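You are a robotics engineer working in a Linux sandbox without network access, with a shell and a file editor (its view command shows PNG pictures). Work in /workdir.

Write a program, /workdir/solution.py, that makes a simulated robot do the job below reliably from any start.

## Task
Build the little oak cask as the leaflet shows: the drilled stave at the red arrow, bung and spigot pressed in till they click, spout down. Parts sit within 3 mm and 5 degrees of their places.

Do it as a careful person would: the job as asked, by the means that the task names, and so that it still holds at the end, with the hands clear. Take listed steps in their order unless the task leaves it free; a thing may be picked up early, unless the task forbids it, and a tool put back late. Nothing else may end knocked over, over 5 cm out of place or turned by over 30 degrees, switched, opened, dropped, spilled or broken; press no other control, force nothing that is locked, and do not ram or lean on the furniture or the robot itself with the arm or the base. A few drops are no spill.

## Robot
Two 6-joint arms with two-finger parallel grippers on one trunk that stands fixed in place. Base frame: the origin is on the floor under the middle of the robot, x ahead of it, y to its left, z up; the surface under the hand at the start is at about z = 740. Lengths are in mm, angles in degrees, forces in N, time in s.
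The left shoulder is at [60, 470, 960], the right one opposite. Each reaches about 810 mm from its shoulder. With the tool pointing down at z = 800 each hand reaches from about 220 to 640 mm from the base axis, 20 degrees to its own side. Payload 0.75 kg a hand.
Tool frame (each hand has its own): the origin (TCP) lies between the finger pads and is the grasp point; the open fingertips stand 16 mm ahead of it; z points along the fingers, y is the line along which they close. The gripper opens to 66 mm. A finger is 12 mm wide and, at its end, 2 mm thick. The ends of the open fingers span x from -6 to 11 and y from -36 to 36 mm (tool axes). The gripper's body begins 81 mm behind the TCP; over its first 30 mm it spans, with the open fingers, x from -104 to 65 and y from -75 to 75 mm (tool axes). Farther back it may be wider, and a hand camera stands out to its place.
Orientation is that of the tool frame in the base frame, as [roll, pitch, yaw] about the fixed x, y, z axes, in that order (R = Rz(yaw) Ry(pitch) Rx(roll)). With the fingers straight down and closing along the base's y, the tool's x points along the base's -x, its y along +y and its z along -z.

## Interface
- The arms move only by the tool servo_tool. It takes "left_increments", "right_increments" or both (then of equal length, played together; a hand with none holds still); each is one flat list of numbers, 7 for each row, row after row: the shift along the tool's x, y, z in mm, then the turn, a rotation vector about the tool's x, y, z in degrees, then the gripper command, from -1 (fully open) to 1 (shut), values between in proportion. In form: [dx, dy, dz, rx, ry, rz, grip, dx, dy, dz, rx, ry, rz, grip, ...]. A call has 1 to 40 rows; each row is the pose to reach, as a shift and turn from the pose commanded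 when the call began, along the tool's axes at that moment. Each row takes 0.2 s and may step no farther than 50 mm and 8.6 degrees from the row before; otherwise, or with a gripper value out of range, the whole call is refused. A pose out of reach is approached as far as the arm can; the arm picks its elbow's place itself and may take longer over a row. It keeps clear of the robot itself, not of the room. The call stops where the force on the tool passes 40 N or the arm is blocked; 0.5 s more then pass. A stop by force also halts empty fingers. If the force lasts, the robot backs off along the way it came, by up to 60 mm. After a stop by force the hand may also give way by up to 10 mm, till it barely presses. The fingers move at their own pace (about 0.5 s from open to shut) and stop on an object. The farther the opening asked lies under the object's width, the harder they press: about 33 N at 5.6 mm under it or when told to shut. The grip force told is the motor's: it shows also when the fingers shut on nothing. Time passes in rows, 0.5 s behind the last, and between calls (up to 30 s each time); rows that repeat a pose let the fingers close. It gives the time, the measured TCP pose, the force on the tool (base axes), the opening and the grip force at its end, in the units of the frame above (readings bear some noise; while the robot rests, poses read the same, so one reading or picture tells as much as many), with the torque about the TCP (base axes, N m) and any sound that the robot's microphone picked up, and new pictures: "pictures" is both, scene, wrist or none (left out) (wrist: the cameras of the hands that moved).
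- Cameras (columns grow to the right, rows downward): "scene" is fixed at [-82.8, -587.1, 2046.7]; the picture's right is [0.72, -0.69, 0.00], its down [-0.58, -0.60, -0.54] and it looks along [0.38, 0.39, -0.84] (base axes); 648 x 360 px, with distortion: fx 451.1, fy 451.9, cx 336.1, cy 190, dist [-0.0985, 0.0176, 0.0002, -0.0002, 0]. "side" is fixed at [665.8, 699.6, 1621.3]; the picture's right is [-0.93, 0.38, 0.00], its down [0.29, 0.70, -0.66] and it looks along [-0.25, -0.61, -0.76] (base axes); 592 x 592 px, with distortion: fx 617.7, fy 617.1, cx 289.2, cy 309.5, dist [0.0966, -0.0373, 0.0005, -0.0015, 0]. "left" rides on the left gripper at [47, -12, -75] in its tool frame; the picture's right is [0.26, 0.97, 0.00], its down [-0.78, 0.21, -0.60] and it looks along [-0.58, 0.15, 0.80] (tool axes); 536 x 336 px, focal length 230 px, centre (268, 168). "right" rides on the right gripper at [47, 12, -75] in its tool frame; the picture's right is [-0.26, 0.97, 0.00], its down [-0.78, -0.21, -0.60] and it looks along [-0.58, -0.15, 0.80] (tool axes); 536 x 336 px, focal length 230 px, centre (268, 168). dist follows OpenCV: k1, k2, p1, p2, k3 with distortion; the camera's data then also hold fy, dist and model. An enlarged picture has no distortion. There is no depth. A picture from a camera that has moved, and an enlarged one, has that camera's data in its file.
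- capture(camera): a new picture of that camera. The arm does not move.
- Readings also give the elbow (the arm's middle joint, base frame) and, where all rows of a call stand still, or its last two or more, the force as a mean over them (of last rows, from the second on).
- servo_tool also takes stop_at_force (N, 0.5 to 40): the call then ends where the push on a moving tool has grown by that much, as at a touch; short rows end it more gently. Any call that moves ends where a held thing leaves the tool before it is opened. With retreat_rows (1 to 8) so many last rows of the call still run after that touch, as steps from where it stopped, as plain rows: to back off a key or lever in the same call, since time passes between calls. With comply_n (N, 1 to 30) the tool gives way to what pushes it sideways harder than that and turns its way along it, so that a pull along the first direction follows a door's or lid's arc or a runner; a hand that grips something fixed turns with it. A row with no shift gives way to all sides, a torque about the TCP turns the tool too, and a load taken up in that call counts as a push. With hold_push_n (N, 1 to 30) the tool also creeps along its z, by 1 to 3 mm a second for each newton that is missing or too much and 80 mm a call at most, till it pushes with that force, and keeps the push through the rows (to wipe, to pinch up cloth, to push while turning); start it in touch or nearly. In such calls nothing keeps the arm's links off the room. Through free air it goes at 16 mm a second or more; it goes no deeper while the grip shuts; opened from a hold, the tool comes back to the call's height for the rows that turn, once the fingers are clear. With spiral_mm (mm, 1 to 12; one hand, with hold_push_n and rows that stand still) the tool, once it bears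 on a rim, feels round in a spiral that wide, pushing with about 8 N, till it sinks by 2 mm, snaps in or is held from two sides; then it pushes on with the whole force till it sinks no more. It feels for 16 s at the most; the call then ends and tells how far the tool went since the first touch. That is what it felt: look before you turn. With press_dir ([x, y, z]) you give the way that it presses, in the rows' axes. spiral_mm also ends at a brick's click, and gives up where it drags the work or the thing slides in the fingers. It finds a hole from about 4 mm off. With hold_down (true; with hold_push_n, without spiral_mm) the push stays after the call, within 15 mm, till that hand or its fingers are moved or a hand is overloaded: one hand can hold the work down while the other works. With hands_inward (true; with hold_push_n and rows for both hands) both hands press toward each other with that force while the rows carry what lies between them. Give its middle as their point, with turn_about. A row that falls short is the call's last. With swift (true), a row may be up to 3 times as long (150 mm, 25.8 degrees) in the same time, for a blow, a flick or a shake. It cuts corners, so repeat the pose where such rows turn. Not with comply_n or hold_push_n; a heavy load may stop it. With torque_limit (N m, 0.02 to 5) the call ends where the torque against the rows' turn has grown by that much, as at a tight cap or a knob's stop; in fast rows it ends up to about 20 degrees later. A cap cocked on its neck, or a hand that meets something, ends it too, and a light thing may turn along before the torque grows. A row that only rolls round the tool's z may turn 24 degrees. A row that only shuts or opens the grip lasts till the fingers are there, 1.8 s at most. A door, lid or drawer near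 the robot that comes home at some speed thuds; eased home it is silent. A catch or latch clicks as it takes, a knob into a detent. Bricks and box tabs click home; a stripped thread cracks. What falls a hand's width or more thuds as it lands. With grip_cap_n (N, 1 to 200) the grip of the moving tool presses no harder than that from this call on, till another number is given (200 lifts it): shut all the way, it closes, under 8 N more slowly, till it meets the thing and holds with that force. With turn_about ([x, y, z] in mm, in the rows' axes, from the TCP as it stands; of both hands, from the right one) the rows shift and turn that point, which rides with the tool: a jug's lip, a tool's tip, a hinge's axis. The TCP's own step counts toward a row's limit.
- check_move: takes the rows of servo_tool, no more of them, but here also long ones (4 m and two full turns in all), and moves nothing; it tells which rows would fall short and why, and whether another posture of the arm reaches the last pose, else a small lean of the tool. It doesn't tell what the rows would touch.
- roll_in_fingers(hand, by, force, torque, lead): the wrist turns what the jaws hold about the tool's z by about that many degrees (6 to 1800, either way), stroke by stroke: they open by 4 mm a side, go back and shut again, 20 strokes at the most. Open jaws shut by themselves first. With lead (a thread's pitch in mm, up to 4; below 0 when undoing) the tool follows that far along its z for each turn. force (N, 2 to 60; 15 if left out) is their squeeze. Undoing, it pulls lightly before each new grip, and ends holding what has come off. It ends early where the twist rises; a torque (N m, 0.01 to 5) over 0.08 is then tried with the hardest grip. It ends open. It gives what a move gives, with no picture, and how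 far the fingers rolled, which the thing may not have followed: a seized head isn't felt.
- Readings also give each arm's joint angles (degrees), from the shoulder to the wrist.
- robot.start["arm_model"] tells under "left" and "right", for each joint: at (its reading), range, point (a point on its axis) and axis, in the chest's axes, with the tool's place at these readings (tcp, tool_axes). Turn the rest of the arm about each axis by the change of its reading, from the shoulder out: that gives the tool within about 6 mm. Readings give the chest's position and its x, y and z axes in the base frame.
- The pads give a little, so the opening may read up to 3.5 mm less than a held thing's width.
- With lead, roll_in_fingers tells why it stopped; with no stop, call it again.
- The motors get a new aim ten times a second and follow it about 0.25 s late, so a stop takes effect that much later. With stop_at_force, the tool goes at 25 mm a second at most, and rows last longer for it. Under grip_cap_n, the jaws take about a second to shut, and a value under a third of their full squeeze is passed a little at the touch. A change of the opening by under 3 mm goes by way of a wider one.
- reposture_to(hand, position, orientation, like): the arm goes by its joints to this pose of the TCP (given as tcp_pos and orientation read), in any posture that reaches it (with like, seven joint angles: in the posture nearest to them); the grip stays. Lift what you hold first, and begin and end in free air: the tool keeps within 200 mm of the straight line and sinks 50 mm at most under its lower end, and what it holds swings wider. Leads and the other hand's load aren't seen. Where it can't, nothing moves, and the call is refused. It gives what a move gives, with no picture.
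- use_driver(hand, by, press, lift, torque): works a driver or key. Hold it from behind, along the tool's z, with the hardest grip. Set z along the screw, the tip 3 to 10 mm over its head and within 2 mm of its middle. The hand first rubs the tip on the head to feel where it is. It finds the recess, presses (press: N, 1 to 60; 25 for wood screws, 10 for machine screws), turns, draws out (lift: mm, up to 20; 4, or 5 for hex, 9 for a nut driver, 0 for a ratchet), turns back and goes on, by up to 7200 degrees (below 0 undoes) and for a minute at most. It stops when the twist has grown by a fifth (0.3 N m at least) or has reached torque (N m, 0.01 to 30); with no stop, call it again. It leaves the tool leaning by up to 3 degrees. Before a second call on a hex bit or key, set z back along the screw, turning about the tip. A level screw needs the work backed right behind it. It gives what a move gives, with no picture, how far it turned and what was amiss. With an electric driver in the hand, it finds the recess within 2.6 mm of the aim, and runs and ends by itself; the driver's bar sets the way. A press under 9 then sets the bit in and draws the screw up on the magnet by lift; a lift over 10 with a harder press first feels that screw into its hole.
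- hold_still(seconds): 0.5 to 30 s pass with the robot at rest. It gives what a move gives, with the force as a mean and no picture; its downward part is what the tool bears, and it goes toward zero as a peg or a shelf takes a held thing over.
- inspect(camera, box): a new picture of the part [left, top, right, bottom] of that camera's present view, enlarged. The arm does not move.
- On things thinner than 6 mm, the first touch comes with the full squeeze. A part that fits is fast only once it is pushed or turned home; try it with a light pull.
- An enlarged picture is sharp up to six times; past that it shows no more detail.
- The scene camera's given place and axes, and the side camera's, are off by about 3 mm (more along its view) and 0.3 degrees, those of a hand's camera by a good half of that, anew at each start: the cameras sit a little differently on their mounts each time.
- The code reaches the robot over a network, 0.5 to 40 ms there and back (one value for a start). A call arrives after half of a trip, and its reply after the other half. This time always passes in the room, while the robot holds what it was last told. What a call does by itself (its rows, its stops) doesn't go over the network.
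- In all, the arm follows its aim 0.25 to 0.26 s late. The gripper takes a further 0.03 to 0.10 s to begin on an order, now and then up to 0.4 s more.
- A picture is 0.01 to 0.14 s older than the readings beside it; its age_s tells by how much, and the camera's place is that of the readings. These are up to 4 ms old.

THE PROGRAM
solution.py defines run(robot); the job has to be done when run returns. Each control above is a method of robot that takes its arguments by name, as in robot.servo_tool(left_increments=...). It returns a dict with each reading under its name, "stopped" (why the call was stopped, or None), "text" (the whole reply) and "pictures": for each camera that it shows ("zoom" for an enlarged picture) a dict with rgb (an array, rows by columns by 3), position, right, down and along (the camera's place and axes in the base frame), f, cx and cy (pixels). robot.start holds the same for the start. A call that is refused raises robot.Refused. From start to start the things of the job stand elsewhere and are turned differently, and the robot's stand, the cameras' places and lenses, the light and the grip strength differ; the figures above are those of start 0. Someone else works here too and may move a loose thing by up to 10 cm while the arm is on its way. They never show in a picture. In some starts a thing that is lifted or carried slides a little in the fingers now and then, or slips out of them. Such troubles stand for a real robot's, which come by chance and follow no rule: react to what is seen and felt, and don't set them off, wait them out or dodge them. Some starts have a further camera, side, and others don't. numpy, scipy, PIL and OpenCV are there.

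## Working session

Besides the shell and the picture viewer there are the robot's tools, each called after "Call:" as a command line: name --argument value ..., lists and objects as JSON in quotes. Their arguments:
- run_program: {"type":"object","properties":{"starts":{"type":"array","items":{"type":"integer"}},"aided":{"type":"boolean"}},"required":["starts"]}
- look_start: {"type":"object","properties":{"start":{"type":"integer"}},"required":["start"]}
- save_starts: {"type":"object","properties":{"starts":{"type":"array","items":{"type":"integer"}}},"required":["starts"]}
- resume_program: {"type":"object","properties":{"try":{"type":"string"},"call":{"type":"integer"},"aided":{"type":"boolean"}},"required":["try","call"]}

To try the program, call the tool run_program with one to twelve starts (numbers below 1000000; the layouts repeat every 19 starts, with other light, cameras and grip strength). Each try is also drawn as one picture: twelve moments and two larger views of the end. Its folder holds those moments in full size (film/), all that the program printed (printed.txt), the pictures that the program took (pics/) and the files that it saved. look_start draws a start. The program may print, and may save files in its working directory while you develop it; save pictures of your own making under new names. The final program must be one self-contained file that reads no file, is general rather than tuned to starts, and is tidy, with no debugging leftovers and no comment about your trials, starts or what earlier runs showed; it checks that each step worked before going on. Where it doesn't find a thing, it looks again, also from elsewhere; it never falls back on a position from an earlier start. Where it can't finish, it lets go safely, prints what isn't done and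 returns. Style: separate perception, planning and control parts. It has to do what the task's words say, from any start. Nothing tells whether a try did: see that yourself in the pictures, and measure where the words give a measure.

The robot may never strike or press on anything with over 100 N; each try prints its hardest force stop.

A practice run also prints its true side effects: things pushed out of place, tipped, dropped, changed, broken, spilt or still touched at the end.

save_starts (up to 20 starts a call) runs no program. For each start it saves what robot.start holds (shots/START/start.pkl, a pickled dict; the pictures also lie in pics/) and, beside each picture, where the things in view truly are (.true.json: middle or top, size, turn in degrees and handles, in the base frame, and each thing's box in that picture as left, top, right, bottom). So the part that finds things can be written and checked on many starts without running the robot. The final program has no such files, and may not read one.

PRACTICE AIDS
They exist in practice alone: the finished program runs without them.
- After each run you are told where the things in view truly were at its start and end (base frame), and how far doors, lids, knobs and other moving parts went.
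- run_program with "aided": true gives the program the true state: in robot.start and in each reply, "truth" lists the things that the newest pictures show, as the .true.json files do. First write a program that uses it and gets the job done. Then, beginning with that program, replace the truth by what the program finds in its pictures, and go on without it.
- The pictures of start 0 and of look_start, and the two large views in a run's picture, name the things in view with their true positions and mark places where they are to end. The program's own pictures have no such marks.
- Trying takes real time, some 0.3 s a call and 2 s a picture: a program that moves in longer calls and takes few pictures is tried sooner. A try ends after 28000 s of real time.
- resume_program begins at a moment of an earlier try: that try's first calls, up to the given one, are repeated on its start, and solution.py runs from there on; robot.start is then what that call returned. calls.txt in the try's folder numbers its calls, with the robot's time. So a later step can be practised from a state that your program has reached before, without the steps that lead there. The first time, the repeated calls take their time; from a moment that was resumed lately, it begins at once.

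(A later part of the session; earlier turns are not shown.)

```bash
cd /workdir && cat src/f_find.py; grep -E "STATE|shove|READY|PRINT|take" runs/027_start66/log.txt | cut -c1-200
```

```text
# ======================================================================================
# Perception: finding parts whose place is not known, from several views.
# ======================================================================================

WORK_SPACE = np.array([[TABLE_EDGE - 4, -560, TABLE_LEVEL + 3], [330, 640, 220]])
STRAIGHT_EDGE = Shape(marks=[(np.array([-40 * Z, 40 * Z]), np.array([X, -X]))],
                      blocks=[box(-1, 1, -1, 1, -40, 40)], spacing=7)
LENGTHWISE = (np.abs(STAVE.tangents[:, 2]) > 0.9) & ~STAVE.rounded
STAVE_WAIST = np.flatnonzero(LENGTHWISE & (np.abs(STAVE.points[:, 2] - 75) < 55))[::7]
STAVE_EDGES = np.r_[np.flatnonzero(LENGTHWISE)[::6], np.flatnonzero(np.abs(STAVE.tangents[:, 2]) < 0.9)[::3]]
STAVE_FLIPS = pose([-0.5, 0, 75]) @ turn(180 * np.array([0 * X, X, Y, Z])) @ pose([0.5, 0, -75])
LOOK_ALIKES = {STAVE: STAVE_FLIPS, TAP_STAVE: STAVE_FLIPS, SPIGOT: turn(np.outer(np.arange(0, 360, 90), X))}
STAVE_STRAY = np.array([1.3, 1.3, 1, 1.3, 1.3, 6])
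HOOP_COLOURS = {"iron hoop": (-1.7, 0.35), "steel hoop": (-0.42, 0.17), "brass hoop": (-0.5, 1.4)}


def in_work_space(points):
    return ((points > WORK_SPACE[0]) & (points < WORK_SPACE[1])).all(-1)


def floor_heights(spots):
    """The height of the kit's topmost surface at each of these spots."""
    heights = np.full(len(spots), TABLE_LEVEL)
    for solid in KIT.solids:
        top = solid.corners[:, 2].max()
        heights[(solid.distance(np.c_[spots, np.full(len(spots), top - 1)]) < 0) & (heights < top)] = top
    return heights


def slides(reach):
    return pose(np.outer(np.arange(-reach, reach + 1, 2.5), Z))


def landmarks(shape, poses):
    """Numbers that lie close together for like poses."""
    return apply(poses, shape.centre + shape.radius * np.array([0.2 * X, 0.6 * Z, -0.6 * Z])).reshape(-1, 9)


def line_coordinates(middles, directions):
    """Numbers that lie close together for pieces of the same line."""
    squares = directions[:, :, None] * directions[:, None, :]
    return np.c_[middles - 0.85 * directions * dot(middles - middles.mean(0), directions)[:, None],
                 45 * squares.reshape(-1, 9)]


def shade_score(views, body, others):
    """How well the light and the dark patches of a body are borne out."""
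    points, normals, shades = np.split(body.shape.patches, [3, 6], 1)
    points, normals, score = apply(body.pose, points), normals @ body.pose[:3, :3].T, 0.0
    for view in views:
        seen = (dot(unit(view.eye - points), normals) > 0.25) & view.shows(points, others)
        score += view.lightness(view.project(points[seen])) @ shades[seen, 0]
    return score


def hoop_metal(views, body, others):
    """Which hoop has the lightness and the warmth of this one's wall."""
    outward = circle(1, 0, 36)
    points = apply(body.pose, body.shape.centre + outward * (body.shape.corners[:, 0].max() - 1))
    colours = [np.zeros((1, 2))]
    for view in views:
        steep = np.abs(dot(unit(view.eye - points), outward @ body.pose[:3, :3].T))
        u, v = np.round(view.project(points[(steep > 0.35) & view.shows(points, others)])).astype(int).T
        red, green, blue = (view.rgb[v, u] + 8.0).T
        colours.append(np.log(np.c_[green / view.middle_shade, red / blue]))
    colour = np.median(np.vstack(colours), 0)
    return min(HOOP_COLOURS, key=lambda name: norm(colour - HOOP_COLOURS[name]))


def drilled_score(views, at, others):
    """How clearly a stave at this pose shows the tap hole and its ring."""
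    return refine(views, Body("", TAP_HOLE_ONLY, at), doubt(0.6, 0.2), others, (3,)).score


class Search:
    """Views in the kit's frame, with the edges wiped out that the robot and known things explain."""

    def __init__(self, views, known):
        self.views, self.known = views, []
        self.maps = [self._uncovered_ridges(view) for view in views]
        for body in known:
            self.explain(body)

    @staticmethod
    def _uncovered_ridges(view):
        pixels = np.stack(np.meshgrid(*[np.arange(2, size, 4) for size in view.size]), -1)
        covered = hidden_by(view.occluders, view.eye, view.eye + 2000 * view.rays(pixels), 1.5)
        clear = cv2.resize((~covered).astype(np.uint8), tuple(view.size), interpolation=cv2.INTER_NEAREST)
        return np.clip(view.ridge_maps(1.3) * (200 * clear), -127, 127).astype(np.int8)

    def explain(self, body):
        for view, maps in zip(self.views, self.maps):
            outline = Outline(view, body, self.known)
            pixels, normals, _ = outline.linearise(body.pose)
            reach = 0.7 * body.shape.spacing * view.focal / norm(apply(body.pose, outline.points) - view.eye)
            along = normals[:, ::-1] * [-1, 1] * reach[:, None]
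            strokes = np.round(np.stack([pixels - along, pixels + along], 1)).astype(np.int32)
            for k, ridges in enumerate(maps):
                near = strokes[(outline.directions - k + 1) % 8 <= 2]
                cv2.polylines(ridges.view(np.uint8), list(near), False, 0, 4)
        self.known.append(body)

    def blurred(self):
        """The same search, more forgiving of poses that are a little off."""
        other = copy.copy(self)
        other.maps = [np.array([cv2.GaussianBlur(2 * ridges.astype(np.int16), (0, 0), 2.2) for ridges in maps])
                      for maps in self.maps]
        return other

    def sweep(self, shape, poses, chosen):
        """How much unexplained edge the chosen points of a shape meet at each pose."""
        if len(poses) > 1500:
            return np.concatenate([self.sweep(shape, part, chosen)
                                   for part in np.array_split(poses, len(poses) // 1500 + 1)])
        points, tangents, normal1, normal2 = (rows[chosen].astype(np.float32) for rows in (
            shape.points, shape.tangents, shape.normal1, shape.normal2))
        scores = np.zeros(len(poses), np.float32)
        for view, maps in zip(self.views, self.maps):
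            local = (inv(view.pose) @ poses).astype(np.float32)
            eyes = inv(local)[:, :3, 3].astype(np.float32)
            front1, front2 = (eyes @ normal.T > dot(normal, points) for normal in (normal1, normal2))
            facing = (front1 | front2) & ~(shape.rounded[chosen] & front1 & front2)
            x, y, z = (local[:, k, :3] @ points.T + local[:, k, 3:] for k in range(3))
            dx, dy, dz = (local[:, k, :3] @ tangents.T for k in range(3))
            z = np.maximum(z, 10)
            x, y = x / z, y / z
            length, direction = cv2.cartToPolar(y * dz - dy, dx - x * dz)
            u, v = (np.clip(a * view.focal + (middle + 0.5), 0, size - 1).astype(np.int32)
                    for a, middle, size in zip((x, y), view.middle.tolist(), view.size.tolist()))
            layer = (direction * (8 / np.pi) + 0.5).astype(np.int32) % 8
            met = maps.ravel().take((layer * maps.shape[1] + v) * maps.shape[2] + u)
            scores += dot(met * facing, np.minimum(length * view.focal / z, 1))
        return scores / 200

    def best_variant(self, shape, poses, changes, chosen):
        """For each pose, the best one that these changes make of it, and its score."""
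        tried = poses[:, None] @ changes
        scores = self.sweep(shape, tried.reshape(-1, 4, 4), chosen).reshape(len(poses), -1)
        return tried[np.arange(len(poses)), scores.argmax(1)], scores.max(1)

    def climb(self, shape, poses, chosen, stray, samples=40):
        """Move each pose to a better one nearby."""
        random = np.random.default_rng(0)
        for scale in (1, 0.65, 0.4):
            twists = np.vstack([np.zeros(6), scale * stray * random.normal(size=(samples, 6))])
            poses, scores = self.best_variant(shape, poses, shape.nudged(np.eye(4), twists), chosen)
        return poses, scores

    def overlap(self, shape, poses):
        """How deep the shape lies in the known things at each pose."""
        middles = [2 * body.distance(apply(poses, shape.centre)) for body in self.known if body.shape is shape]
        return -np.min([clearance(CORES.get(shape, shape), poses, self.known, 0.0), *middles], 0)

    def fit(self, shape, start):
        fit = refine(self.views, Body("", shape, start), doubt(3, 4), self.known, (4, 3))
        fit.score += shade_score(self.views, Body("", shape, fit.pose), self.known)
        fit.score -= 8 * max(self.overlap(shape, fit.pose[None])[0] - 3, 0) ** 2
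        fit.score *= in_work_space(apply(fit.pose, shape.centre))
        return fit

    def _segments(self, view, maps):
        """The rays through the ends of a view's unexplained straight edges."""
        grey = cv2.convertScaleAbs(np.log(view.rgb[..., 1:].mean(-1) + 25), alpha=105, beta=-338)
        found = cv2.createLineSegmentDetector().detect(grey)[0]
        ends = np.zeros((0, 2, 2)) if found is None else found.reshape(-1, 2, 2)
        along = ends[:, 1] - ends[:, 0]
        directions = np.round(np.arctan2(along[:, 0], -along[:, 1]) / np.pi * 8).astype(int) % 8
        spots = ends[:, None, 0] + along[:, None] * np.linspace(0.1, 0.9, 9)[:, None]
        u, v = np.clip(spots + 0.5, 0, view.size - 1).astype(int).T
        worth = maps[directions, v, u].mean(0) * (norm(along) - 10)
        return view.rays(ends[[k for k in np.argsort(-worth)[:110] if worth[k] > 0 and norm(along[k]) > 10]])

    def lines(self, most):
        """Straight edges in space, no longer than a stave, as poses with z along them."""
        segments = [(view.eye, self._segments(view, maps)) for view, maps in zip(self.views, self.maps)]
        middles, directions = [0 * Z], [Z]
        for (eye_a, rays_a), (eye_b, rays_b) in itertools.combinations(segments, 2):
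            plane_a, plane_b = (unit(np.cross(rays[:, 0], rays[:, 1])) for rays in (rays_a, rays_b))
            a, b = np.nonzero(np.abs(plane_a @ plane_b.T) < 0.98)
            depth_a = (plane_b[b] @ (eye_b - eye_a))[:, None] / dot(rays_a[a], plane_b[b, None])
            depth_b = (plane_a[a] @ (eye_a - eye_b))[:, None] / dot(rays_b[b], plane_a[a, None])
            ends = np.concatenate([eye_a + rays_a[a] * depth_a[..., None],
                                   eye_b + rays_b[b] * depth_b[..., None]], 1)
            along = unit(ends[:, 1] - ends[:, 0])
            places = dot(ends - ends[:, :1], along[:, None])
            shared = np.minimum(places[:, 2:].max(1), places[:, 1]) - np.maximum(places[:, 2:].min(1), 0)
            good = ((shared > 18) & (np.ptp(places, axis=1) < 175) & (depth_a > 0).all(1)
                    & (depth_b > 0).all(1) & in_work_space(ends.mean(1)))
            middles.append((ends[:, 0] + along * (places.min(1) + places.max(1))[:, None] / 2)[good])
            directions.append(along[good])
        middles, directions = np.vstack(middles), np.vstack(directions)
        poses = frame(middles, directions, [0.48, 0.6, 0.64])
        scores = self.sweep(STRAIGHT_EDGE, poses, slice(None))
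        return poses[distinct(line_coordinates(middles, directions), scores, 5, most)]

    def stave_candidates(self, most):
        """Staves laid along the straight edges, and staves that stand in the racks."""
        lines = self.lines(25 * most + 150)
        rolls = turn(np.outer(np.arange(0, 360, 12), Z))
        rolled = [self.best_variant(STAVE, lines, np.vstack([rolls @ pose([-x, y, -75]),
                                                            rolls @ pose([-x, -y, -75])]), STAVE_WAIST)
                  for x, y in ((STAVE_INSIDE, 14.2), (3.5, 17.6))]
        poses, scores = map(np.concatenate, zip(*rolled))
        poses = poses[distinct(landmarks(STAVE, poses), scores, 10, 14 * most + 60)]
        poses = self.climb(STAVE, poses, STAVE_WAIST, STAVE_STRAY)[0]
        poses = self.best_variant(STAVE, poses, np.vstack([slides(55), slides(55) @ STAVE_FLIPS[1]]), STAVE_EDGES)[0]
        leans = np.array([pose(0.4 * abs(sideways) * Z) @ turn([sideways, lean, 0]) @ turn(way * Z)
                          for way in (0, 180) for lean in range(-9, 10) for sideways in np.arange(-9, 10, 1.5)])
        racked = self.best_variant(STAVE, pose(RACK_SLOTS), leans, STAVE_EDGES)[0]
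        return np.vstack([poses[in_work_space(apply(poses, STAVE.centre))], racked])

    def fit_stave(self, start):
        """Fit a stave either end first and either face up."""
        poses = start @ STAVE_FLIPS
        for _ in range(2):
            poses = self.climb(STAVE, poses, STAVE_EDGES, STAVE_STRAY, 60)[0]
            poses, scores = self.best_variant(STAVE, poses, slides(20), STAVE_EDGES)
        fits = [self.fit(STAVE, at) for at in poses[scores >= scores.max() - 0.25 * abs(scores.max())]]
        return max(fits, key=lambda fit: fit.score)

    def staves(self, wanted, hints=()):
        """Up to so many staves, the clearest first; each that is found helps to find the next.

        The candidates are rated by the edges that they meet; if staves are still lacking, by a full fit.
        """
        found = []
        for least, is_thorough in ((65, False), (48, False), (48, True), (48, True)):
            before, misses = len(found), 0
            pool = np.array([*self.stave_candidates(wanted - before), *hints])
            pool = pool[self.overlap(STAVE, pool) < 7]
            ratings = np.array([self.fit(STAVE, at).score for at in pool]) if is_thorough else None
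            left = np.arange(len(pool))
            while len(found) < wanted and misses < 6 and len(left):
                best = pool[left[(ratings[left] if is_thorough else self.sweep(STAVE, pool[left], STAVE_EDGES)).argmax()]]
                left = left[norm(landmarks(STAVE, pool[left]) - landmarks(STAVE, best)) > 20]
                fit = self.fit_stave(best)
                if fit.score > least:
                    found.append(fit)
                    self.explain(Body("stave", STAVE, fit.pose))
                    left = left[self.overlap(STAVE, pool[left]) < 7]
                else:
                    misses += 1
            if len(found) == wanted or (len(found) == before and is_thorough):
                break
        return found

    def resting(self, shape, attitudes, zone, most=6):
        """Likely poses of a part that rests within a zone of the kit, turned in one of these ways."""
        spots = np.stack(np.meshgrid(*[np.arange(low, high, 4.0) for low, high in zone.T]), -1).reshape(-1, 2)
        spots = np.c_[spots, floor_heights(spots)]
        attitudes, sole = attitudes @ pose(-shape.centre), CORES[shape] if shape is SPIGOT else shape
        attitudes = pose(np.outer(-apply(attitudes, sole.corners)[..., 2].min(1), Z)) @ attitudes
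        points = np.flatnonzero(~shape.rounded | (shape.radius > 30))
        coarse, few = self.blurred(), points[::len(points) // (120 if shape is SPIGOT else 50) + 1]
        poses, scores = map(np.concatenate, zip(*[
            coarse.best_variant(shape, pose(part), attitudes, few)
            for part in np.array_split(spots, len(spots) * len(attitudes) // 20000 + 1)]))
        poses = poses[distinct(apply(poses, shape.centre), scores, 8, 8 * most)]
        stray = np.r_[2, 2, 3, np.full(3, np.clip(300 / shape.radius, 4, 12))]
        poses = coarse.climb(shape, poses, few, stray)[0]
        poses, scores = self.climb(shape, poses, np.arange(0, len(shape.points), len(shape.points) // 150 + 1), stray / 2)
        return poses[distinct(apply(poses, shape.centre), scores, shape.radius / 2, most)]
  21   38.0     6  take stave@[187. 203. -19.] G(left,w36,o55,c1.1,f-1,p[ 8. -1. 41.],y[-0.15 -0.99  0.05],z[-0.98  0.16  0.14])
  44   79.1     8  STATE stave@[169. 124. -45.] 53.54123517596196 None
  44   79.1    10  PRINT Setback: no way.
  50   87.9    11  STATE stave@[167. 123. -44.] 53.837067347942835 None
  50   87.9    17  shove stave@[167. 123. -44.] T(left,p[ -2. -10. 159.],s[ -0.   5. -25.],z[-0.72  0.69 -0.11])
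  66  124.4    18  STATE stave@[162. 107. -42.] 56.003317164242155 None
  66  124.4    26  shove stave@[162. 107. -42.] T(left,p[ -1. -15. 169.],s[ -0.   2. -42.],z[-0.82  0.56 -0.11])
  82  167.0    28  STATE stave@[155.  75. -43.] 64.30475996481611 None
  82  167.0    31  PRINT Setback: no way.
  88  179.7    32  STATE stave@[154.  75. -43.] 64.16173610192888 None
  88  179.7    33  PRINT Setback: no way.
  94  187.8    34  STATE stave@[155.  75. -43.] 64.37029871411852 None
  94  187.8    37  PRINT Setback: no way.
 100  203.8    38  STATE stave@[155.  75. -43.] 64.21889578699053 None
 100  203.8    41  PRINT Setback: no way.
 106  212.5    42  STATE stave@[154.  75. -43.] 64.42960799803623 None
 106  212.5    45  PRINT Setback: no way.
 112  224.7    46  STATE stave@[154.  75. -43.] 64.3617407476391 None
 112  224.7    53  shove stave@[154.  75. -43.] T(left,p[ -3. -13. 167.],s[ -0.   4. -35.],z[-0.68  0.62 -0.39])
 128  260.6    55  STATE stave@[153.  59. -43.] 65.8041237431448 None
 128  260.6    56  PRINT Setback: no way.
 134  271.6    57  STATE stave@[153.  59. -42.] 65.9824751712135 None
 134  271.6    58  PRINT Setback: no way.
 140  281.8    60  STATE stave@[153.  59. -42.] 66.10424381323362 None
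 140  281.8    61  PRINT Setback: no way.
 146  289.5    62  STATE stave@[154.  59. -42.] 65.99362589743875 None
 146  289.5    63  PRINT Setback: no way.
 152  296.3    64  STATE stave@[154.  59. -42.] 65.99210516134342 None
 152  296.3    68  PRINT Setback: no way.
 158  308.0    69  STATE stave@[154.  59. -41.] 65.92365471272635 None
 158  308.0    70  PRINT Setback: no way.
 164  318.8    71  STATE stave@[153.  58. -41.] 66.32362485512122 None
 164  318.8    73  PRINT Setback: no way.
```

View /workdir/runs/027_start66/film.png

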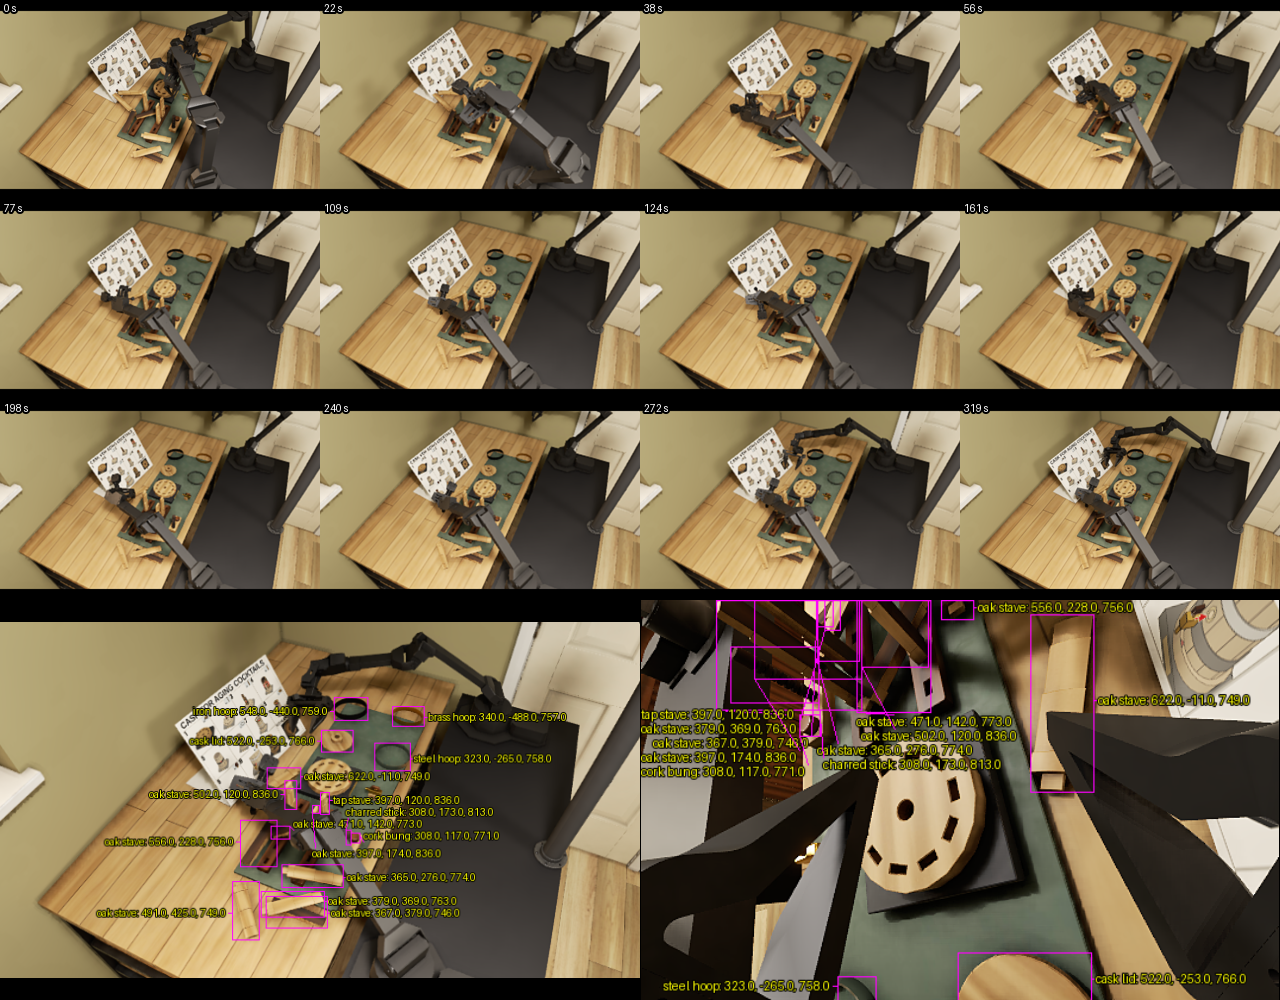

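View /workdir/runs/027_start14/film.png

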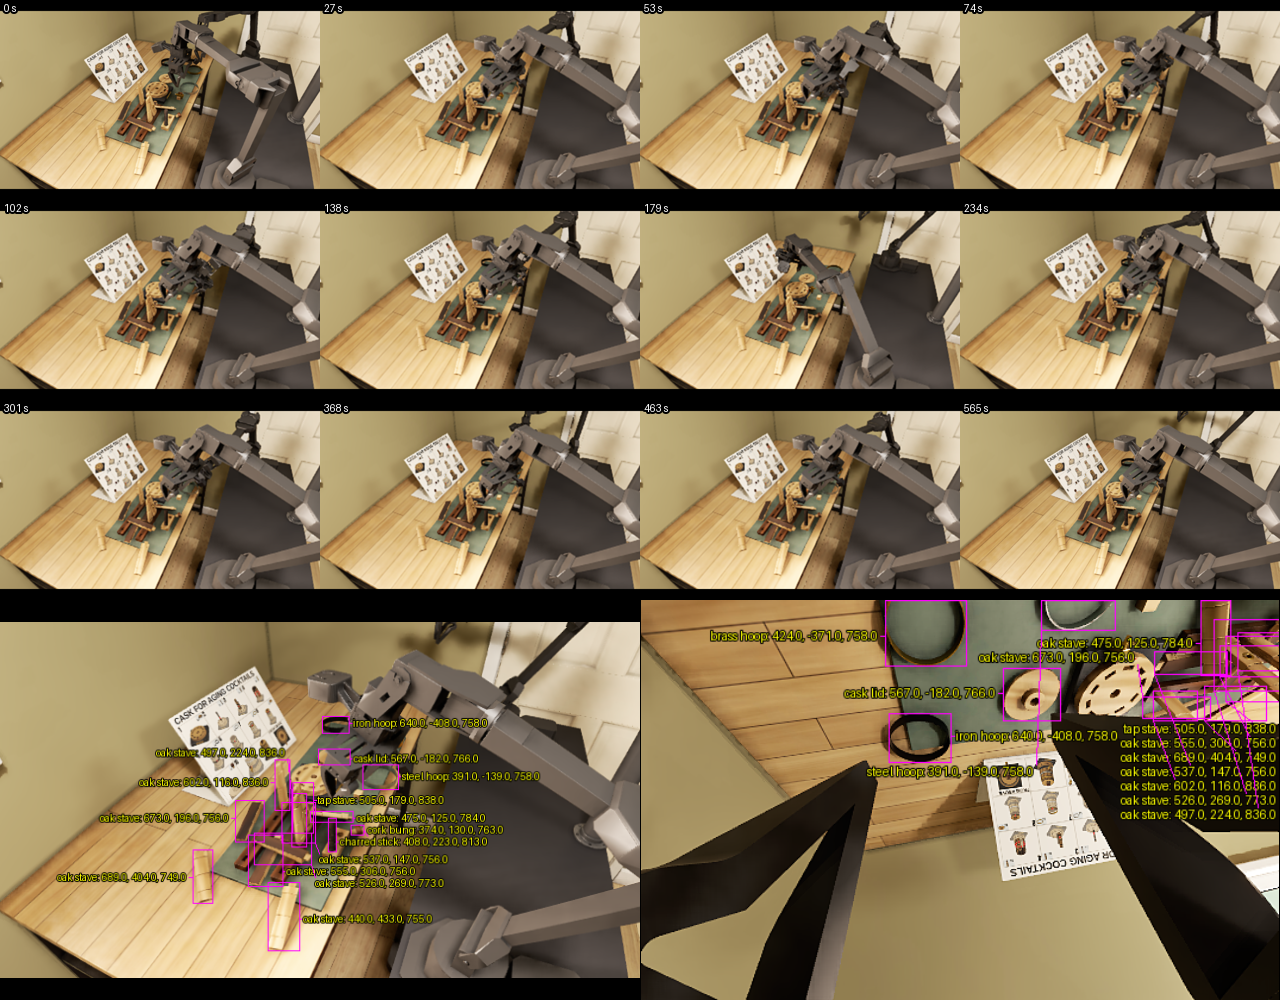

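```bash
cd /workdir && cat src/g2_grips.py
```

```text
# ======================================================================================
# Planning: how each part can be gripped, and the chain of grips from where it lies to its seat.
# ======================================================================================

TIP = 16.0
STAND_OFF = 60.0
JOINT_MARGIN = 3.0
HAND_OVER_COST = 2.0
HOOP_BITE = 9.5
SLACKS = (0, 1.5, 3)


@dataclass
class Grip:
    """The tool's pose in a part's frame, the width between the pads, and how unwelcome it is."""
    pose: np.ndarray
    width: float
    cost: float = 0.0
    hand: str = None
    family: int = -1
    opening: float = FULL_OPENING
    way_out: np.ndarray = None


def grips_about(contact, closing, width, depths=(10,), cost=0.0):
    """Grips from all sides that close along one line; depth is how far the fingertips pass it."""
    square = frame(contact, Z if abs(closing @ Z) < 0.9 else X, closing)
    return [Grip(square @ turn(side * Y) @ turn(flip * Z) @ pose([-PAD[0], 0, depth - TIP]), width,
                 cost + 0.12 * (max(depths) - depth))
            for side in range(0, 360, 15) for flip in (0, 180) for depth in depths]


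def stave_radius(height):
    radii, _, tops = np.array(STAVE_STEPS).T
    return radii[np.searchsorted(tops, height)]


def stave_grips():
    """Grips across a stave's or its tenon's thickness and width; near its top, also with a pad flat on a bevel."""
    grips = [grip for height in (-8.5, -11) for closing, width, depths in ((X, 7, (9,)), (Y, 18, (6.5, 4.5)))
             for grip in grips_about(height * Z, closing, width, depths, -0.1 * height)]
    for height in (30, 58, 86, 110, 135, 142):
        radius = stave_radius(height)
        outside, corner = radius - SLOT_RADIUS, radius * heading(17.4) - SLOT_RADIUS * X
        grips += grips_about([(outside + STAVE_INSIDE) / 2, 0, height], X, outside - STAVE_INSIDE,
                             cost=0.3 * (height > 140))
        grips += grips_about([corner[0], 0, height], Y, 2 * corner[1], (7,), 0.2 + 0.4 * (height > 140))
        for side in (1, -1) * (height > 130):
            grips += grips_about([-3.6, 1.1 * side, height], heading(90 - 17.4 * side), 31.3, (9,), 1 + 0.4 * (height > 140))
    return grips


def slanted_stave_grips(edgewise, count=50000):
    """The poses, widths, spans and costs of grips that are shallow or askew, across the width or the thickness.

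    Across the width, the pads have to reach over the stave's outer corners, or they squeeze it out.
    """
    random = np.random.default_rng(3)
    height, inset, side = random.uniform([4, -1, 0], [146, 1, 360], (count, 3)).T
    limits = np.array([[42], [30], [4]] if edgewise else [[25], [55], [6]])
    skew, roll, aside = limits * random.uniform(-1, 1, (3, count)) * random.random((3, count)) ** 0.7
    corner, edge = (stave_radius(height)[:, None] * heading(17.4) - SLOT_RADIUS * X).T[:2]
    if edgewise:
        axis, middle, half = 0, np.c_[corner - 2 + 6 * inset, aside], edge
        spans = 2 * half / np.cos(np.radians(skew)) + 0.3 * np.abs(skew)
        costs = (skew / 16) ** 2 + (roll / 20) ** 2
    else:
        half = (corner + 2.5 - STAVE_INSIDE) / 2
        axis, middle = 1, np.c_[STAVE_INSIDE + half + aside, 15 * inset]
        spans = 2 * half + 0.3 * (np.abs(skew) + np.abs(roll))
        costs = (skew / 16) ** 2 + (roll / 28) ** 2
    poses = pose(np.c_[middle, height], spin(2, 90 * axis) @ spin(0, skew) @ spin(2, roll) @ spin(1, side)
                 @ spin(2, 180 * random.integers(2, size=count))) @ pose([-4, 0, 5 - TIP])
    pads = np.array([apply(poses @ pose(np.outer(way * half, Y)), box(-1, 8.8, 0, 0, -5, 15.5))[..., axis]
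                     for way in (1, -1)])
    if edgewise:
        lacking = 4 - np.minimum(pads.max(2) - corner, corner - pads.min(2)).min(0)
    else:
        lacking = 8 - (np.minimum(pads.max(2), 14.2) - np.maximum(pads.min(2), -14.2)).min(0) / 2
    costs += (0.4 + 0.3 * np.maximum(lacking, 0) + 0.4 * np.maximum(lacking - 3, 0) + np.abs(aside) / 8
              + 0.05 * np.maximum(np.abs(height - 75) - 58, 0))
    return [column[lacking < (7 if edgewise else 5)] for column in (poses, 2 * half, spans, costs)]


class Kind:
    """What is common to parts of one sort: their shape, their grips and how they come to rest."""

    def __init__(self, shape, grips, rests=(), spin_step=360):
        self.shape, self._grips = shape, grips
        self.spins = turn(np.outer(np.arange(0, 360, spin_step), Z))
        self.rests = np.array([turn(way * Z) @ turn(rest) for rest in rests
                               for way in range(0, 360, 360 if spin_step < 360 and not np.any(rest % 180) else 20)])

    @cached_property
    def grips(self):
        """Those grips in which only the pads touch the part, numbered by family."""
        tools = np.array([grip.pose for grip in self._grips])
        widths = np.array([grip.width for grip in self._grips])
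        part = [Body("", Shape(blocks=[solid.corners for solid in self.shape.solids]), np.eye(4))]
        fits = hand_clearance(tools, widths + 5, part) > 0.5
        return [replace(grip, family=k) for k, grip in enumerate(itertools.compress(self._grips, fits))]

    def all_grips(self):
        return [replace(grip, pose=spin @ grip.pose) for spin in self.spins for grip in self.grips]

    @cached_property
    def first_grips(self):
        """The poses, widths, spans, costs and families of all grips by which the part may be taken up."""
        table = [np.array(column) for column in zip(*[(grip.pose, grip.width, grip.width, grip.cost, grip.family)
                                                      for grip in self.all_grips()])]
        if self.shape in (STAVE, TAP_STAVE):
            for slanted in map(slanted_stave_grips, (True, False)):
                table = map(np.concatenate, zip(table, (*slanted, np.full(len(slanted[0]), -1))))
        return list(table)


def hoop_kind(shape):
    """A hoop's wall is pinched from above; the fingers may lean along it, and reach a little way under the rim."""
    radius, _, height = shape.corners.max(0)
    grips = [grip for grip in grips_about([radius - 1, 0, height], X, 2.1) if grip.pose[2, 2] < -0.4]
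    for grip in grips:
        _, along, up = apply(grip.pose, FINGERS[1].solids[0].skin).T
        along = along[up < up.min() + HOOP_BITE]
        bulge = np.ptp(along) ** 2 / (8 * radius)
        grip.pose = pose([-bulge / 2, -(along.min() + along.max()) / 2, height - HOOP_BITE - up.min()]) @ grip.pose
        grip.width, grip.cost = grip.width + bulge, 0.3 * bulge
    return Kind(shape, grips, [0 * X], 15)


KINDS = {
    "stick": Kind(STICK, [grip for height in (60, 85, 108) for grip in grips_about(height * Z, Y, 17.2, (7,))
                          if height > 100 or abs(grip.pose[2, 2]) < 0.8], [90 * X], 30),
    "tap stave": Kind(TAP_STAVE, stave_grips()),
    "stave": Kind(STAVE, stave_grips()),
    **{name: hoop_kind(shape) for name, shape in HOOPS.items()},
    "lid": Kind(LID, grips_about(17.5 * Z, Y, 40, (8, 5)), [0 * X, 180 * X], 30),
    "bung": Kind(BUNG, grips_about(8 * Z, Y, 27.8, (8, 5)), [0 * X, 68 * X, 180 * X], 30),
    "spigot": Kind(SPIGOT, grips_about([-21, 0, 2], Y, 15.2, (6, 3)) + grips_about([-15, 0, 7.1], Z, 29.5, (5, 2), 1),
                   [0 * X, 90 * X, -90 * X]),
}


@dataclass(eq=False)
class Seat:
    """Where a part belongs: its pose on the kit, or on the part of another seat, and how it gets there.

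    It enters along way, with tip first, for a length of engage; before that it comes from aside.
    It may be let go short of the seat by any of shorts, and may get caught at any of perches.
    A part with play has to be centred by sight; one that clicks is pressed with one of clicking after another.
    thing is the part that has been let go here.
    """
    name: str
    kit: Thing
    goal: np.ndarray
    way: np.ndarray
    tip: np.ndarray
    engage: float
    shorts: tuple = (0,)
    perches: tuple = (0, 5)
    aside: np.ndarray = field(default_factory=lambda: 0 * X)
    on: object = None
    has_play: bool = False
    clicking: tuple = ()
    has_clicked: bool = False
    thing: Thing = None

    @property
    def host(self):
        return self.on.thing if self.on else self.kit

    @property
    def is_filled(self):
        return self.thing is not None and self.thing.seated

    @property
    def inward(self):
        """The way in, in the base frame."""
        return self.at(0)[:3, :3] @ self.way

    def at(self, height, aside=0.0):
        return self.host.pose @ self.goal @ pose(aside * self.aside - height * self.way)

    def miss(self, at):
        """How far the tip of a part at this pose is from its place: short of it, and off its line; and its slant."""
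        relative = inv(self.at(0)) @ at
        offset = apply(relative, self.tip) - self.tip
        is_round = len(KINDS[self.name].spins) > 1
        return (-offset @ self.way, norm(np.cross(offset, self.way)),
                angle(relative[:3, 2], Z) if is_round else norm(rotvec(relative)))

    def is_off_centre(self, at):
        """Whether a lid is down, but near the end of its play."""
        short, aside, _ = self.miss(at)
        return self.name == "lid" and short < 2 and 1.8 < aside < 5

    def is_home(self, at, leeway=0.0):
        limits = (2.2 + leeway, 4, 2.4 + leeway) if self.name in HOOPS else (1.6 + leeway, 2.8, 3.5)
        return np.all(np.array(self.miss(at)) < limits)


@dataclass
class Placing:
    """A way to seat a held part: how it is spun, where it is let go and how the hand leaves."""
    cost: float
    spin: np.ndarray
    short: float
    opening: float
    way_out: np.ndarray


def strain(joints, slack=0.0):
    """A cost for postures near the joints' ends; infinite for those that can't be."""
    room = room_to_move(joints)
    costs = 0.06 * np.maximum(14 - room, 0) + 0.25 * np.maximum(7 - room, 0)
    return np.where(room > JOINT_MARGIN - 1.5 * slack, costs, np.inf)


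def cheapest_first(costs, size, most):
    """The indices of the finite costs, in batches."""
    order = np.argsort(costs)[:min(np.isfinite(costs).sum(), most)]
    return [order[k:k + size] for k in range(0, len(order), size)]


class GripPlanner:
    def __init__(self, planner):
        self.planner, self.world = planner, planner.world
        random = np.random.default_rng(2)
        self.meetings = pose(random.uniform([310, -170, 880], [520, 170, 1080], (2000, 3)),
                             Rotation.random(2000, random).as_matrix())

    def strain_at(self, hand, *tool_poses, slack=0.0):
        """The worst strain over several stacks of tool poses; later stacks are tried where needed."""
        worst = np.where(room_to_move(backward(hand, tool_poses[0])) > -6 - slack, 0, np.inf)
        for tools in tool_poses:
            live = np.flatnonzero(np.isfinite(worst))
            if len(live):
                worst[live] = np.maximum(worst[live], strain(self.world.posture(hand, tools[live]), slack))
        return worst

    def _open_hand(self, hand, tools, widths, thing, obstacles, margins, slack=0.0):
        """For a hand that comes to or leaves these poses: the cost, its opening and its way out."""
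        best = np.full(len(tools), np.inf), np.zeros(len(tools)), np.zeros((len(tools), 3))
        floor, firm = obstacles[:1], obstacles[1:]
        back, when_shut = -tools[:, :3, 2], hand_clearance(tools, widths, firm[:1])
        for margin in margins:
            openings = np.minimum(widths + margin, FULL_OPENING)
            inside = hand_clearance(tools, openings, floor) + 3
            inside = np.minimum(np.where(inside < 2, 0, inside), when_shut)
            for bodies, leeway in ((firm, 0), ([thing], 2)):
                live = np.flatnonzero(inside > 0.8)
                inside[live] = np.minimum(inside[live], hand_clearance(tools[live], openings[live], bodies) + leeway)
            for ways in (back, unit(back + 2 * Z)):
                cost, room = np.full(len(tools), 0.08 * (margins[0] - margin) + 0.1 * (ways is not back)), inside.copy()
                for distance in (8, 20, 38, STAND_OFF):
                    live = np.flatnonzero((room > 0.8) & (cost + 0.3 * np.maximum(4 - room, 0) < best[0]))
                    moved = pose(distance * ways[live]) @ tools[live]
                    room[live] = np.min([room[live], hand_clearance(moved, openings[live], firm) - distance / 20,
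                                         hand_clearance(moved, openings[live], [thing]) + 2], 0)
                cost[live] += self.strain_at(hand, moved, slack=slack)
                cost += np.where(room > 0.8, 0.3 * np.maximum(4 - room, 0), np.inf)
                better = cost < best[0]
                for kept, new in zip(best, (cost, openings, ways)):
                    kept[better] = new[better]
        live = np.flatnonzero(np.isfinite(best[0]))
        if len(live):
            forearms = self.planner.forearms(hand, self.world.posture(hand, tools[live]))
            best[0][live[clearance(LIMB, forearms, obstacles) < 12]] = np.inf
        return best

    def is_pinned(self, thing):
        """Whether another part lies on this one."""
        others = [other for other in self.world.things if other.name in KINDS and other is not thing]
        room = clearance(thing.shape, pose(np.outer([0, 8, 16, 28, 45], Z)) @ thing.pose, others)
        return room[1:].min() < min(room[0], 0) - 2.5

    def is_borne(self, thing):
        """Whether what touches a part lies all round its middle, so that it can rest as it seems to."""
        skin = apply(thing.pose, np.vstack([solid.skin for solid in thing.shape.bulk]))
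        touching = skin[np.min([body.distance(skin) for body in self.planner.room([thing])], 0) < 4]
        return ((touching - thing.centre) @ circle(1, 0, 8).T > -10).any(0).all()

    def stands_in_a_hole(self, thing):
        return clearance(thing.shape, thing.pose[None], self.planner.room()[1:2])[0] < -4 and thing.pose[2, 2] > 0.98

    def ways_to_take(self, thing, lasts, shunned=(), most=2400):
        """Grips for a part where it lies, above all those that are among the lasts as well."""
        poses, widths, spans, costs, families = KINDS[thing.name].first_grips
        tools, ways = thing.pose @ poses, []
        obstacles = self.planner.room([thing]) + [STAND]
        if self.stands_in_a_hole(thing):
            costs = np.where(families < 0, np.inf, costs)
        for place in shunned:
            costs = costs + 1.5 * (norm(apply(tools, -30 * Z) - apply(place, -30 * Z)) < 20)
        for hand in HANDS:
            own, live = np.full(len(tools), np.inf), np.flatnonzero(tools[:, 2, 2] < 0.3)
            own[live] = costs[live] + self.strain_at(hand, tools[live], pose(30 * Z) @ tools[live])
            onward = np.where(np.isin(families, [grip.family for grip in lasts if grip.hand == hand]), 0, HAND_OVER_COST)
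            found = []
            for batch in cheapest_first(own + onward, 150, most):
                found += [Grip(poses[k], widths[k], own[k] + cost, hand, families[k], opening, way_out)
< truncated lines 303-452 >
...===========================================================
# Planning: pressing on a part, and laying it down.
# ======================================================================================


@dataclass
class Touch:
    """Shut fingertips that come along a way to a point and then go on by a shift, all in a part's frame.

    choice tells which of the points on offer it is.
    """
    hand: str
    choice: int
    pose: np.ndarray
    point: np.ndarray
    way: np.ndarray
    shift: np.ndarray


def pressing_points(thing, seat):
    """Where a part that hangs short of its seat is pressed."""
    if thing.name in HOOPS or thing.name == "lid":
        radius, height = (thing.shape.corners[:, 0].max() - 0.5, thing.shape.corners[:, 2].max())
        rim = circle(44, 7.3, 36) if thing.name == "lid" else circle(radius, height, 36)
        return apply(thing.pose, rim[np.argsort(-apply(thing.pose, rim)[:, 2])[:7]])
    ends = {"stick": 120 * Z, "bung": 14.1 * Z, "spigot": -39.1 * X}
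    return apply(thing.pose, np.array([ends.get(seat.name, [-2.5, 0, STAVE_HEIGHT])]))


class TouchPlanner:
    def __init__(self, grips):
        self.grips, self.planner, self.world, self.random = grips, grips.planner, grips.world, grips.planner.random

    def touch(self, thing, points, way, shifts, costs=0.0, count=4000, spare=0.0, slack=0.0, most_slant=62):
        """The best way to come along way to one of these points, each with its shift and its cost; or None.

        On the way there, the hand keeps farther from the part by spare.
        """
        which = self.random.integers(len(points), size=count)
        tools = frame(0 * Z, way + 0.75 * self.random.normal(size=(count, 3)), self.random.normal(size=(count, 3)))
        corners = apply(tools, FINGERTIPS)
        foremost = np.exp(corners @ way - (corners @ way).max(1, keepdims=True))
        tools = pose(points[which] - (corners * foremost[..., None]).sum(1) / foremost.sum(1, keepdims=True)) @ tools
        slant = angle(tools[:, :3, 2], way)
        costs = np.where(slant < most_slant, slant / 40, np.inf) + np.broadcast_to(costs, len(points))[which]
        stages = [pose(-4 * way) @ tools, pose(-14 * way) @ tools, pose(-14 * way) @ tools @ pose(-STAND_OFF * Z),
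                  *[pose(share * shifts[which]) @ tools for share in (1, 0.5, 0)]]
        obstacles, found = self.planner.room([thing]) + [STAND], []
        for hand in HANDS:
            own = costs + self.grips.strain_at(hand, *stages, slack=slack)
            for batch in cheapest_first(own, 100, count // 5):
                room = np.min([hand_clearance(stage[batch], 0, obstacles) + 1.5 for stage in stages]
                              + [hand_clearance(stage[batch], 0, [thing]) + 2 - spare for stage in stages[:2]], 0)
                room[clearance(LIMB, self.planner.forearms(hand, self.world.posture(hand, tools[batch])), obstacles) < 12] = 0
                found += [(own[k] + 0.3 * max(4 - free, 0), hand, k) for k, free in zip(batch, room) if free > 1]
                if sum(other == hand for _, other, _ in found) > 10:
                    break
        if not found:
            return None
        _, hand, k = min(found)
        back = inv(thing.pose)
        return Touch(hand, which[k], back @ tools[k], apply(back, points[which[k]]), *[way, shifts[which[k]]] @ thing.pose[:3, :3])

    def resting_place(self, thing, count=20000):
        """A tool pose at which the held part hangs low over a free spot of the mat or the table; or None."""
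        hand, world = thing.holder, self.world
        side = 1 if hand == "left" else -1
        spots = self.random.uniform([-150, 130], [40, 500], (count, 2)) * [1, side]
        in_hand = inv(world.tool(hand)) @ thing.pose
        parts = pose(np.c_[spots, floor_heights(spots)], Rotation.random(count, self.random).as_matrix())
        parts = world.kit.pose @ parts @ pose(-thing.shape.centre)
        bodies = [Body("", thing.shape, in_hand), *hand_bodies(hand, np.eye(4), world.opening[hand] + 12)]
        corners = np.vstack([apply(body.pose, body.shape.corners[::len(body.shape.corners) // 48 + 1]) for body in bodies])
        floors = apply(parts, thing.shape.centre)[:, 2]
        lifts = floors - apply(parts @ inv(in_hand), corners)[..., 2].min(1) + 5
        tools = pose(np.outer(lifts, Z)) @ parts @ inv(in_hand)
        costs = lifts / 8 + 10 * (parts[:, 2, 2] < 0) * (thing.name == "lid") + self.grips.strain_at(hand, tools, pose(50 * Z) @ tools)
        obstacles = self.planner.room()
        for batch in cheapest_first(costs, 100, 1500):
            joints = world.posture(hand, tools[batch])
            free = ((self.planner.arm_clearance(hand, joints, obstacles[1:], FULL_OPENING) > 12)
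                    & (self.planner.arm_clearance(hand, joints, obstacles[:1]) > -3))
            if free.any():
                return tools[batch[free][0]]
        return None


# ======================================================================================
# Planning: shoving or dragging a lying part to where it can be gripped.
# ======================================================================================

SHOVING_GAP = 10.0
# At more slant it is no longer the pads that touch, but the smooth backs of the fingers.
MOST_SLANT_FOR_FRICTION = 32


def pushed(shape, at, contact, step):
    """How a lying shape slides and turns if a point of it is made to take a small level step."""
    turning = (shape.radius * (0.57 if shape in (STAVE, TAP_STAVE, STICK) else 0.8)) ** 2
    across = np.cross(Z, contact - apply(at, shape.centre))
    radians = (dot(across, step) / (turning + dot(across, across)))[..., None]
    return shape.nudged(at, np.concatenate([step - radians * across, np.degrees(radians) * Z], -1))


def shoved(world, thing, points, shifts, steps=8):
    """Where a lying part gets to if a fingertip starts beside it at each point and goes on by a level shift.

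    A part beyond the mat slides along the mat's edge when it meets it.
    """
    def inmost(at):
        corners = apply(at, thing.shape.corners)
        beyond = apply(inv(world.kit.pose), corners)[..., 0] - MAT.corners[:, 0].max()
        return corners[np.arange(len(at)), beyond.argmin(1)], beyond.min(1)

    step = unit(shifts) * np.maximum(norm(shifts) - SHOVING_GAP, 0)[:, None] / steps
    at, contact = np.tile(thing.pose, (len(points), 1, 1)), points + SHOVING_GAP * unit(shifts)
    is_beyond = inmost(at)[1][0] > -3
    for k in range(steps):
        at = pushed(thing.shape, at, contact + k * step, step)
        if is_beyond:
            corners, beyond = inmost(at)
            at = pushed(thing.shape, at, corners, np.outer(np.maximum(-beyond, 0), world.kit.pose[:3, 0]))
    return at


@contextmanager
def supposing(thing, at):
    """Plan as if a part lay at another pose."""
    real, thing.pose = thing.pose, at
    try:
        yield
    finally:
        thing.pose = real


@dataclass
class Shift:
    """A touch that moves a part, whether it does so from on top, where the part gets to, and how unwelcome it is."""
    touch: Touch
    is_drag: bool
    end: np.ndarray
    cost: float


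class ShiftPlanner:
    def __init__(self, touches):
        self.touches, self.grips, self.planner = touches, touches.grips, touches.planner
        self.world, self.random = touches.world, touches.random

    def _share_off_mat(self, thing, poses, by=0.0):
        """The share of a part that lies farther than so much beyond the mat's edge."""
        points = apply(self.world.on_kit(poses), thing.shape.points[::7])
        return (MAT.distance(points * [1, 1, 0] + (MAT_LEVEL - 1) * Z) > by).mean(-1)

    def _hindrance(self, thing, poses, overlap=0.0):
        """How far a lying part is from what it may run into, at each of these poses; it may overlap the mat by so much."""
        obstacles = self.planner.room([thing])[1:]
        if self._share_off_mat(thing, thing.pose) > 0.88:
            obstacles.append(Body("mat", MAT, self.world.kit.pose).grown(-overlap))
        return clearance(thing.shape, pose(3 * Z) @ poses, obstacles)

    def _overreach(self, thing, poses):
        """How hard it is for the arms to reach a lying part from above and past the cask, at each of these poses."""
        grips = np.array([grip.pose for grip in KINDS[thing.name].all_grips()])
        _, slope, rise = (thing.pose @ grips)[:, 2, :3].T
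        from_above = grips[np.argsort(np.abs(slope) + 2 * np.maximum(rise + 0.55, 0))[:60]]
        wrists, palms = (apply(poses, apply(from_above, -share * HAND_LENGTH * Z)) for share in (1, 0.5))
        spans = np.min([norm(wrists - shoulder) + 0.3 * np.maximum(shoulder[2] - wrists[..., 2], 0)
                        for shoulder in SHOULDER.values()], 0)
        to_cask = norm((palms - self.world.kit.pose[:3, 3])[..., :2])
        return (np.maximum(spans - 560, 0) + np.maximum(145 - to_cask, 0)).min(1) / 14

    def awkwardness(self, thing, poses):
        """How hard a part is to grip after it has been pushed to each of these poses: for reach and for room."""
        to_edge = apply(self.world.on_kit(poses), thing.shape.centre)[:, 0] - TABLE_EDGE
        off_mat, well_off_mat = (self._share_off_mat(thing, poses, by) for by in (0, 45))
        return (self._overreach(thing, poses) + np.maximum(14 - self._hindrance(thing, poses), 0) / 5
                + 4 * np.maximum(off_mat - 0.4, 0) + 8 * np.maximum(off_mat - well_off_mat - 0.5, 0)
                + np.maximum(70 - to_edge, 0) / 4)

    def _gains(self, thing, middles, ends):
        """How much less awkward a part is at the end of each of these ways; -inf where it isn't free to go."""
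        now = thing.pose[None]
        room = np.minimum(self._hindrance(thing, middles, 5), self._hindrance(thing, ends, 5))
        is_free = room > min(self._hindrance(thing, now, 5)[0], 6) - 2
        in_reach = self._overreach(thing, ends) < max(self._overreach(thing, now)[0] + 0.7, 1.5)
        return np.where(is_free & in_reach, self.awkwardness(thing, now) - self.awkwardness(thing, ends), -np.inf)

    def _feasible(self, thing, is_drag, points, shifts, risks, **limits):
        """Yield those of these moves that a hand can make and that end differently, the most promising first."""
        tips = np.array([points, points + shifts])
        room = np.min([body.distance(tips) for body in self.planner.room([thing])[1:]], (0, 1))
        reach = np.min([norm(tips - shoulder).max(0) for shoulder in SHOULDER.values()], 0)
        points, shifts, risks = (column[np.isfinite(risks) & (room > 3) & (reach < 785)] for column in (points, shifts, risks))
        if not len(points):
            return
        middles, ends = (pose(part) @ thing.pose if is_drag else shoved(self.world, thing, points, part)
                         for part in (shifts / 2, shifts))
        risks = risks + norm(shifts) / 100
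        costs, corners = risks - self._gains(thing, middles, ends), apply(ends, thing.shape.corners[::5])
        left = np.flatnonzero(costs < 4)
        while len(left):
            is_alike = norm(corners[left] - corners[left[costs[left].argmin()]]).max(1) < 18
            some, left = left[is_alike], left[~is_alike]
            touch = self.touches.touch(thing, points[some], -Z, shifts[some], costs[some], 1000, **limits)
            if touch:
                yield Shift(touch, is_drag, ends[some[touch.choice]], risks[some[touch.choice]])

    def _shoves(self, thing, count=2000):
        """Pushes from low beside a part's outline, about square to it."""
        corners = apply(thing.pose, thing.shape.corners)
        outline = corners[ConvexHull(corners[:, :2]).vertices] * [1, 1, 0]
        sides = np.roll(outline, -1, 0) - outline
        k = self.random.choice(len(sides), count, p=norm(sides) / norm(sides).sum())
        inward = np.cross(Z, unit(sides[k]))
        ways = unit(inward + unit(sides[k]) * self.random.uniform(-0.6, 0.6, (count, 1)))
        points = outline[k] + sides[k] * self.random.random((count, 1))
        skin = apply(thing.pose, np.vstack([solid.skin for solid in thing.shape.bulk]))
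        bottoms = np.array([skin[norm((skin - point)[:, :2]) < 22, 2].min() for point in points])
        points += np.outer(bottoms + self.random.uniform(2.5, 6, count), Z) - ways * self.random.uniform(7, 22, (count, 1))
        shifts = ways * self.random.uniform(25, 85, (count, 1))
        turns = (shoved(self.world, thing, points, shifts) @ inv(thing.pose))[:, :3, :3]
        is_square = angle(shifts, (turns @ inward[..., None])[..., 0]) < 38
        toward_end = np.abs((points + SHOVING_GAP * ways - thing.centre) @ thing.pose[:3, 2])
        risks = np.where(is_square, 0.5 + np.clip((toward_end - 55) / 10, 0, 1.3), np.inf)
        return self._feasible(thing, False, points, shifts, risks, spare=4, slack=SLACKS[1])

    def _drags(self, thing, count=1200):
        """Touches on top of a stave that lies flat, which take it along by friction."""
        if "stave" not in thing.name or abs(thing.pose[2, 0]) < 0.8:
            return ()
        heights = self.random.uniform(20, 130, count)
        tops = np.where(thing.pose[2, 0] < 0, STAVE_INSIDE, stave_radius(heights) - SLOT_RADIUS)
        points = apply(thing.pose, np.outer(tops, X) + np.outer(heights, Z))
        shifts = heading(self.random.uniform(0, 360, count)) * self.random.uniform(15, 85, (count, 1))
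        return self._feasible(thing, True, points, shifts, np.abs(heights - 72) / 80, most_slant=MOST_SLANT_FOR_FRICTION)

    def _trouble(self, thing):
        """How hard a lying part is to take: by its best grip and, as there may be none, by its awkwardness."""
        costs = [grip.cost for grip in self.grips.ways_to_take(thing, [])]
        return min([*costs, 7]) + self.awkwardness(thing, thing.pose[None])[0] / 2

    def _best(self, thing, distrust, depth):
        """The first of the best row of up to so many shifts, or None. Its cost includes the trouble that is left."""
        shifts = [shift for means in (self._drags, self._shoves) for shift in itertools.islice(means(thing), 2 + 2 * depth)]
        for shift in shifts:
            with supposing(thing, shift.end):
                further = depth > 1 and self._best(thing, distrust, depth - 1)
                shift.cost += distrust * shift.is_drag + min(self._trouble(thing), further.cost if further else np.inf)
        return min(shifts, key=lambda shift: shift.cost, default=None)

    def plan(self, thing, least_gain, distrust):
        """A shift that lessens the trouble with a part by so much, or None; distrust counts against drags."""
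        if self.grips.stands_in_a_hole(thing):
            return None
        shift = self._best(thing, distrust, 1)
        if shift and shift.cost > 8:
            shift = self._best(thing, distrust, 2)
        return shift if shift and shift.cost < self._trouble(thing) - least_gain else None
```

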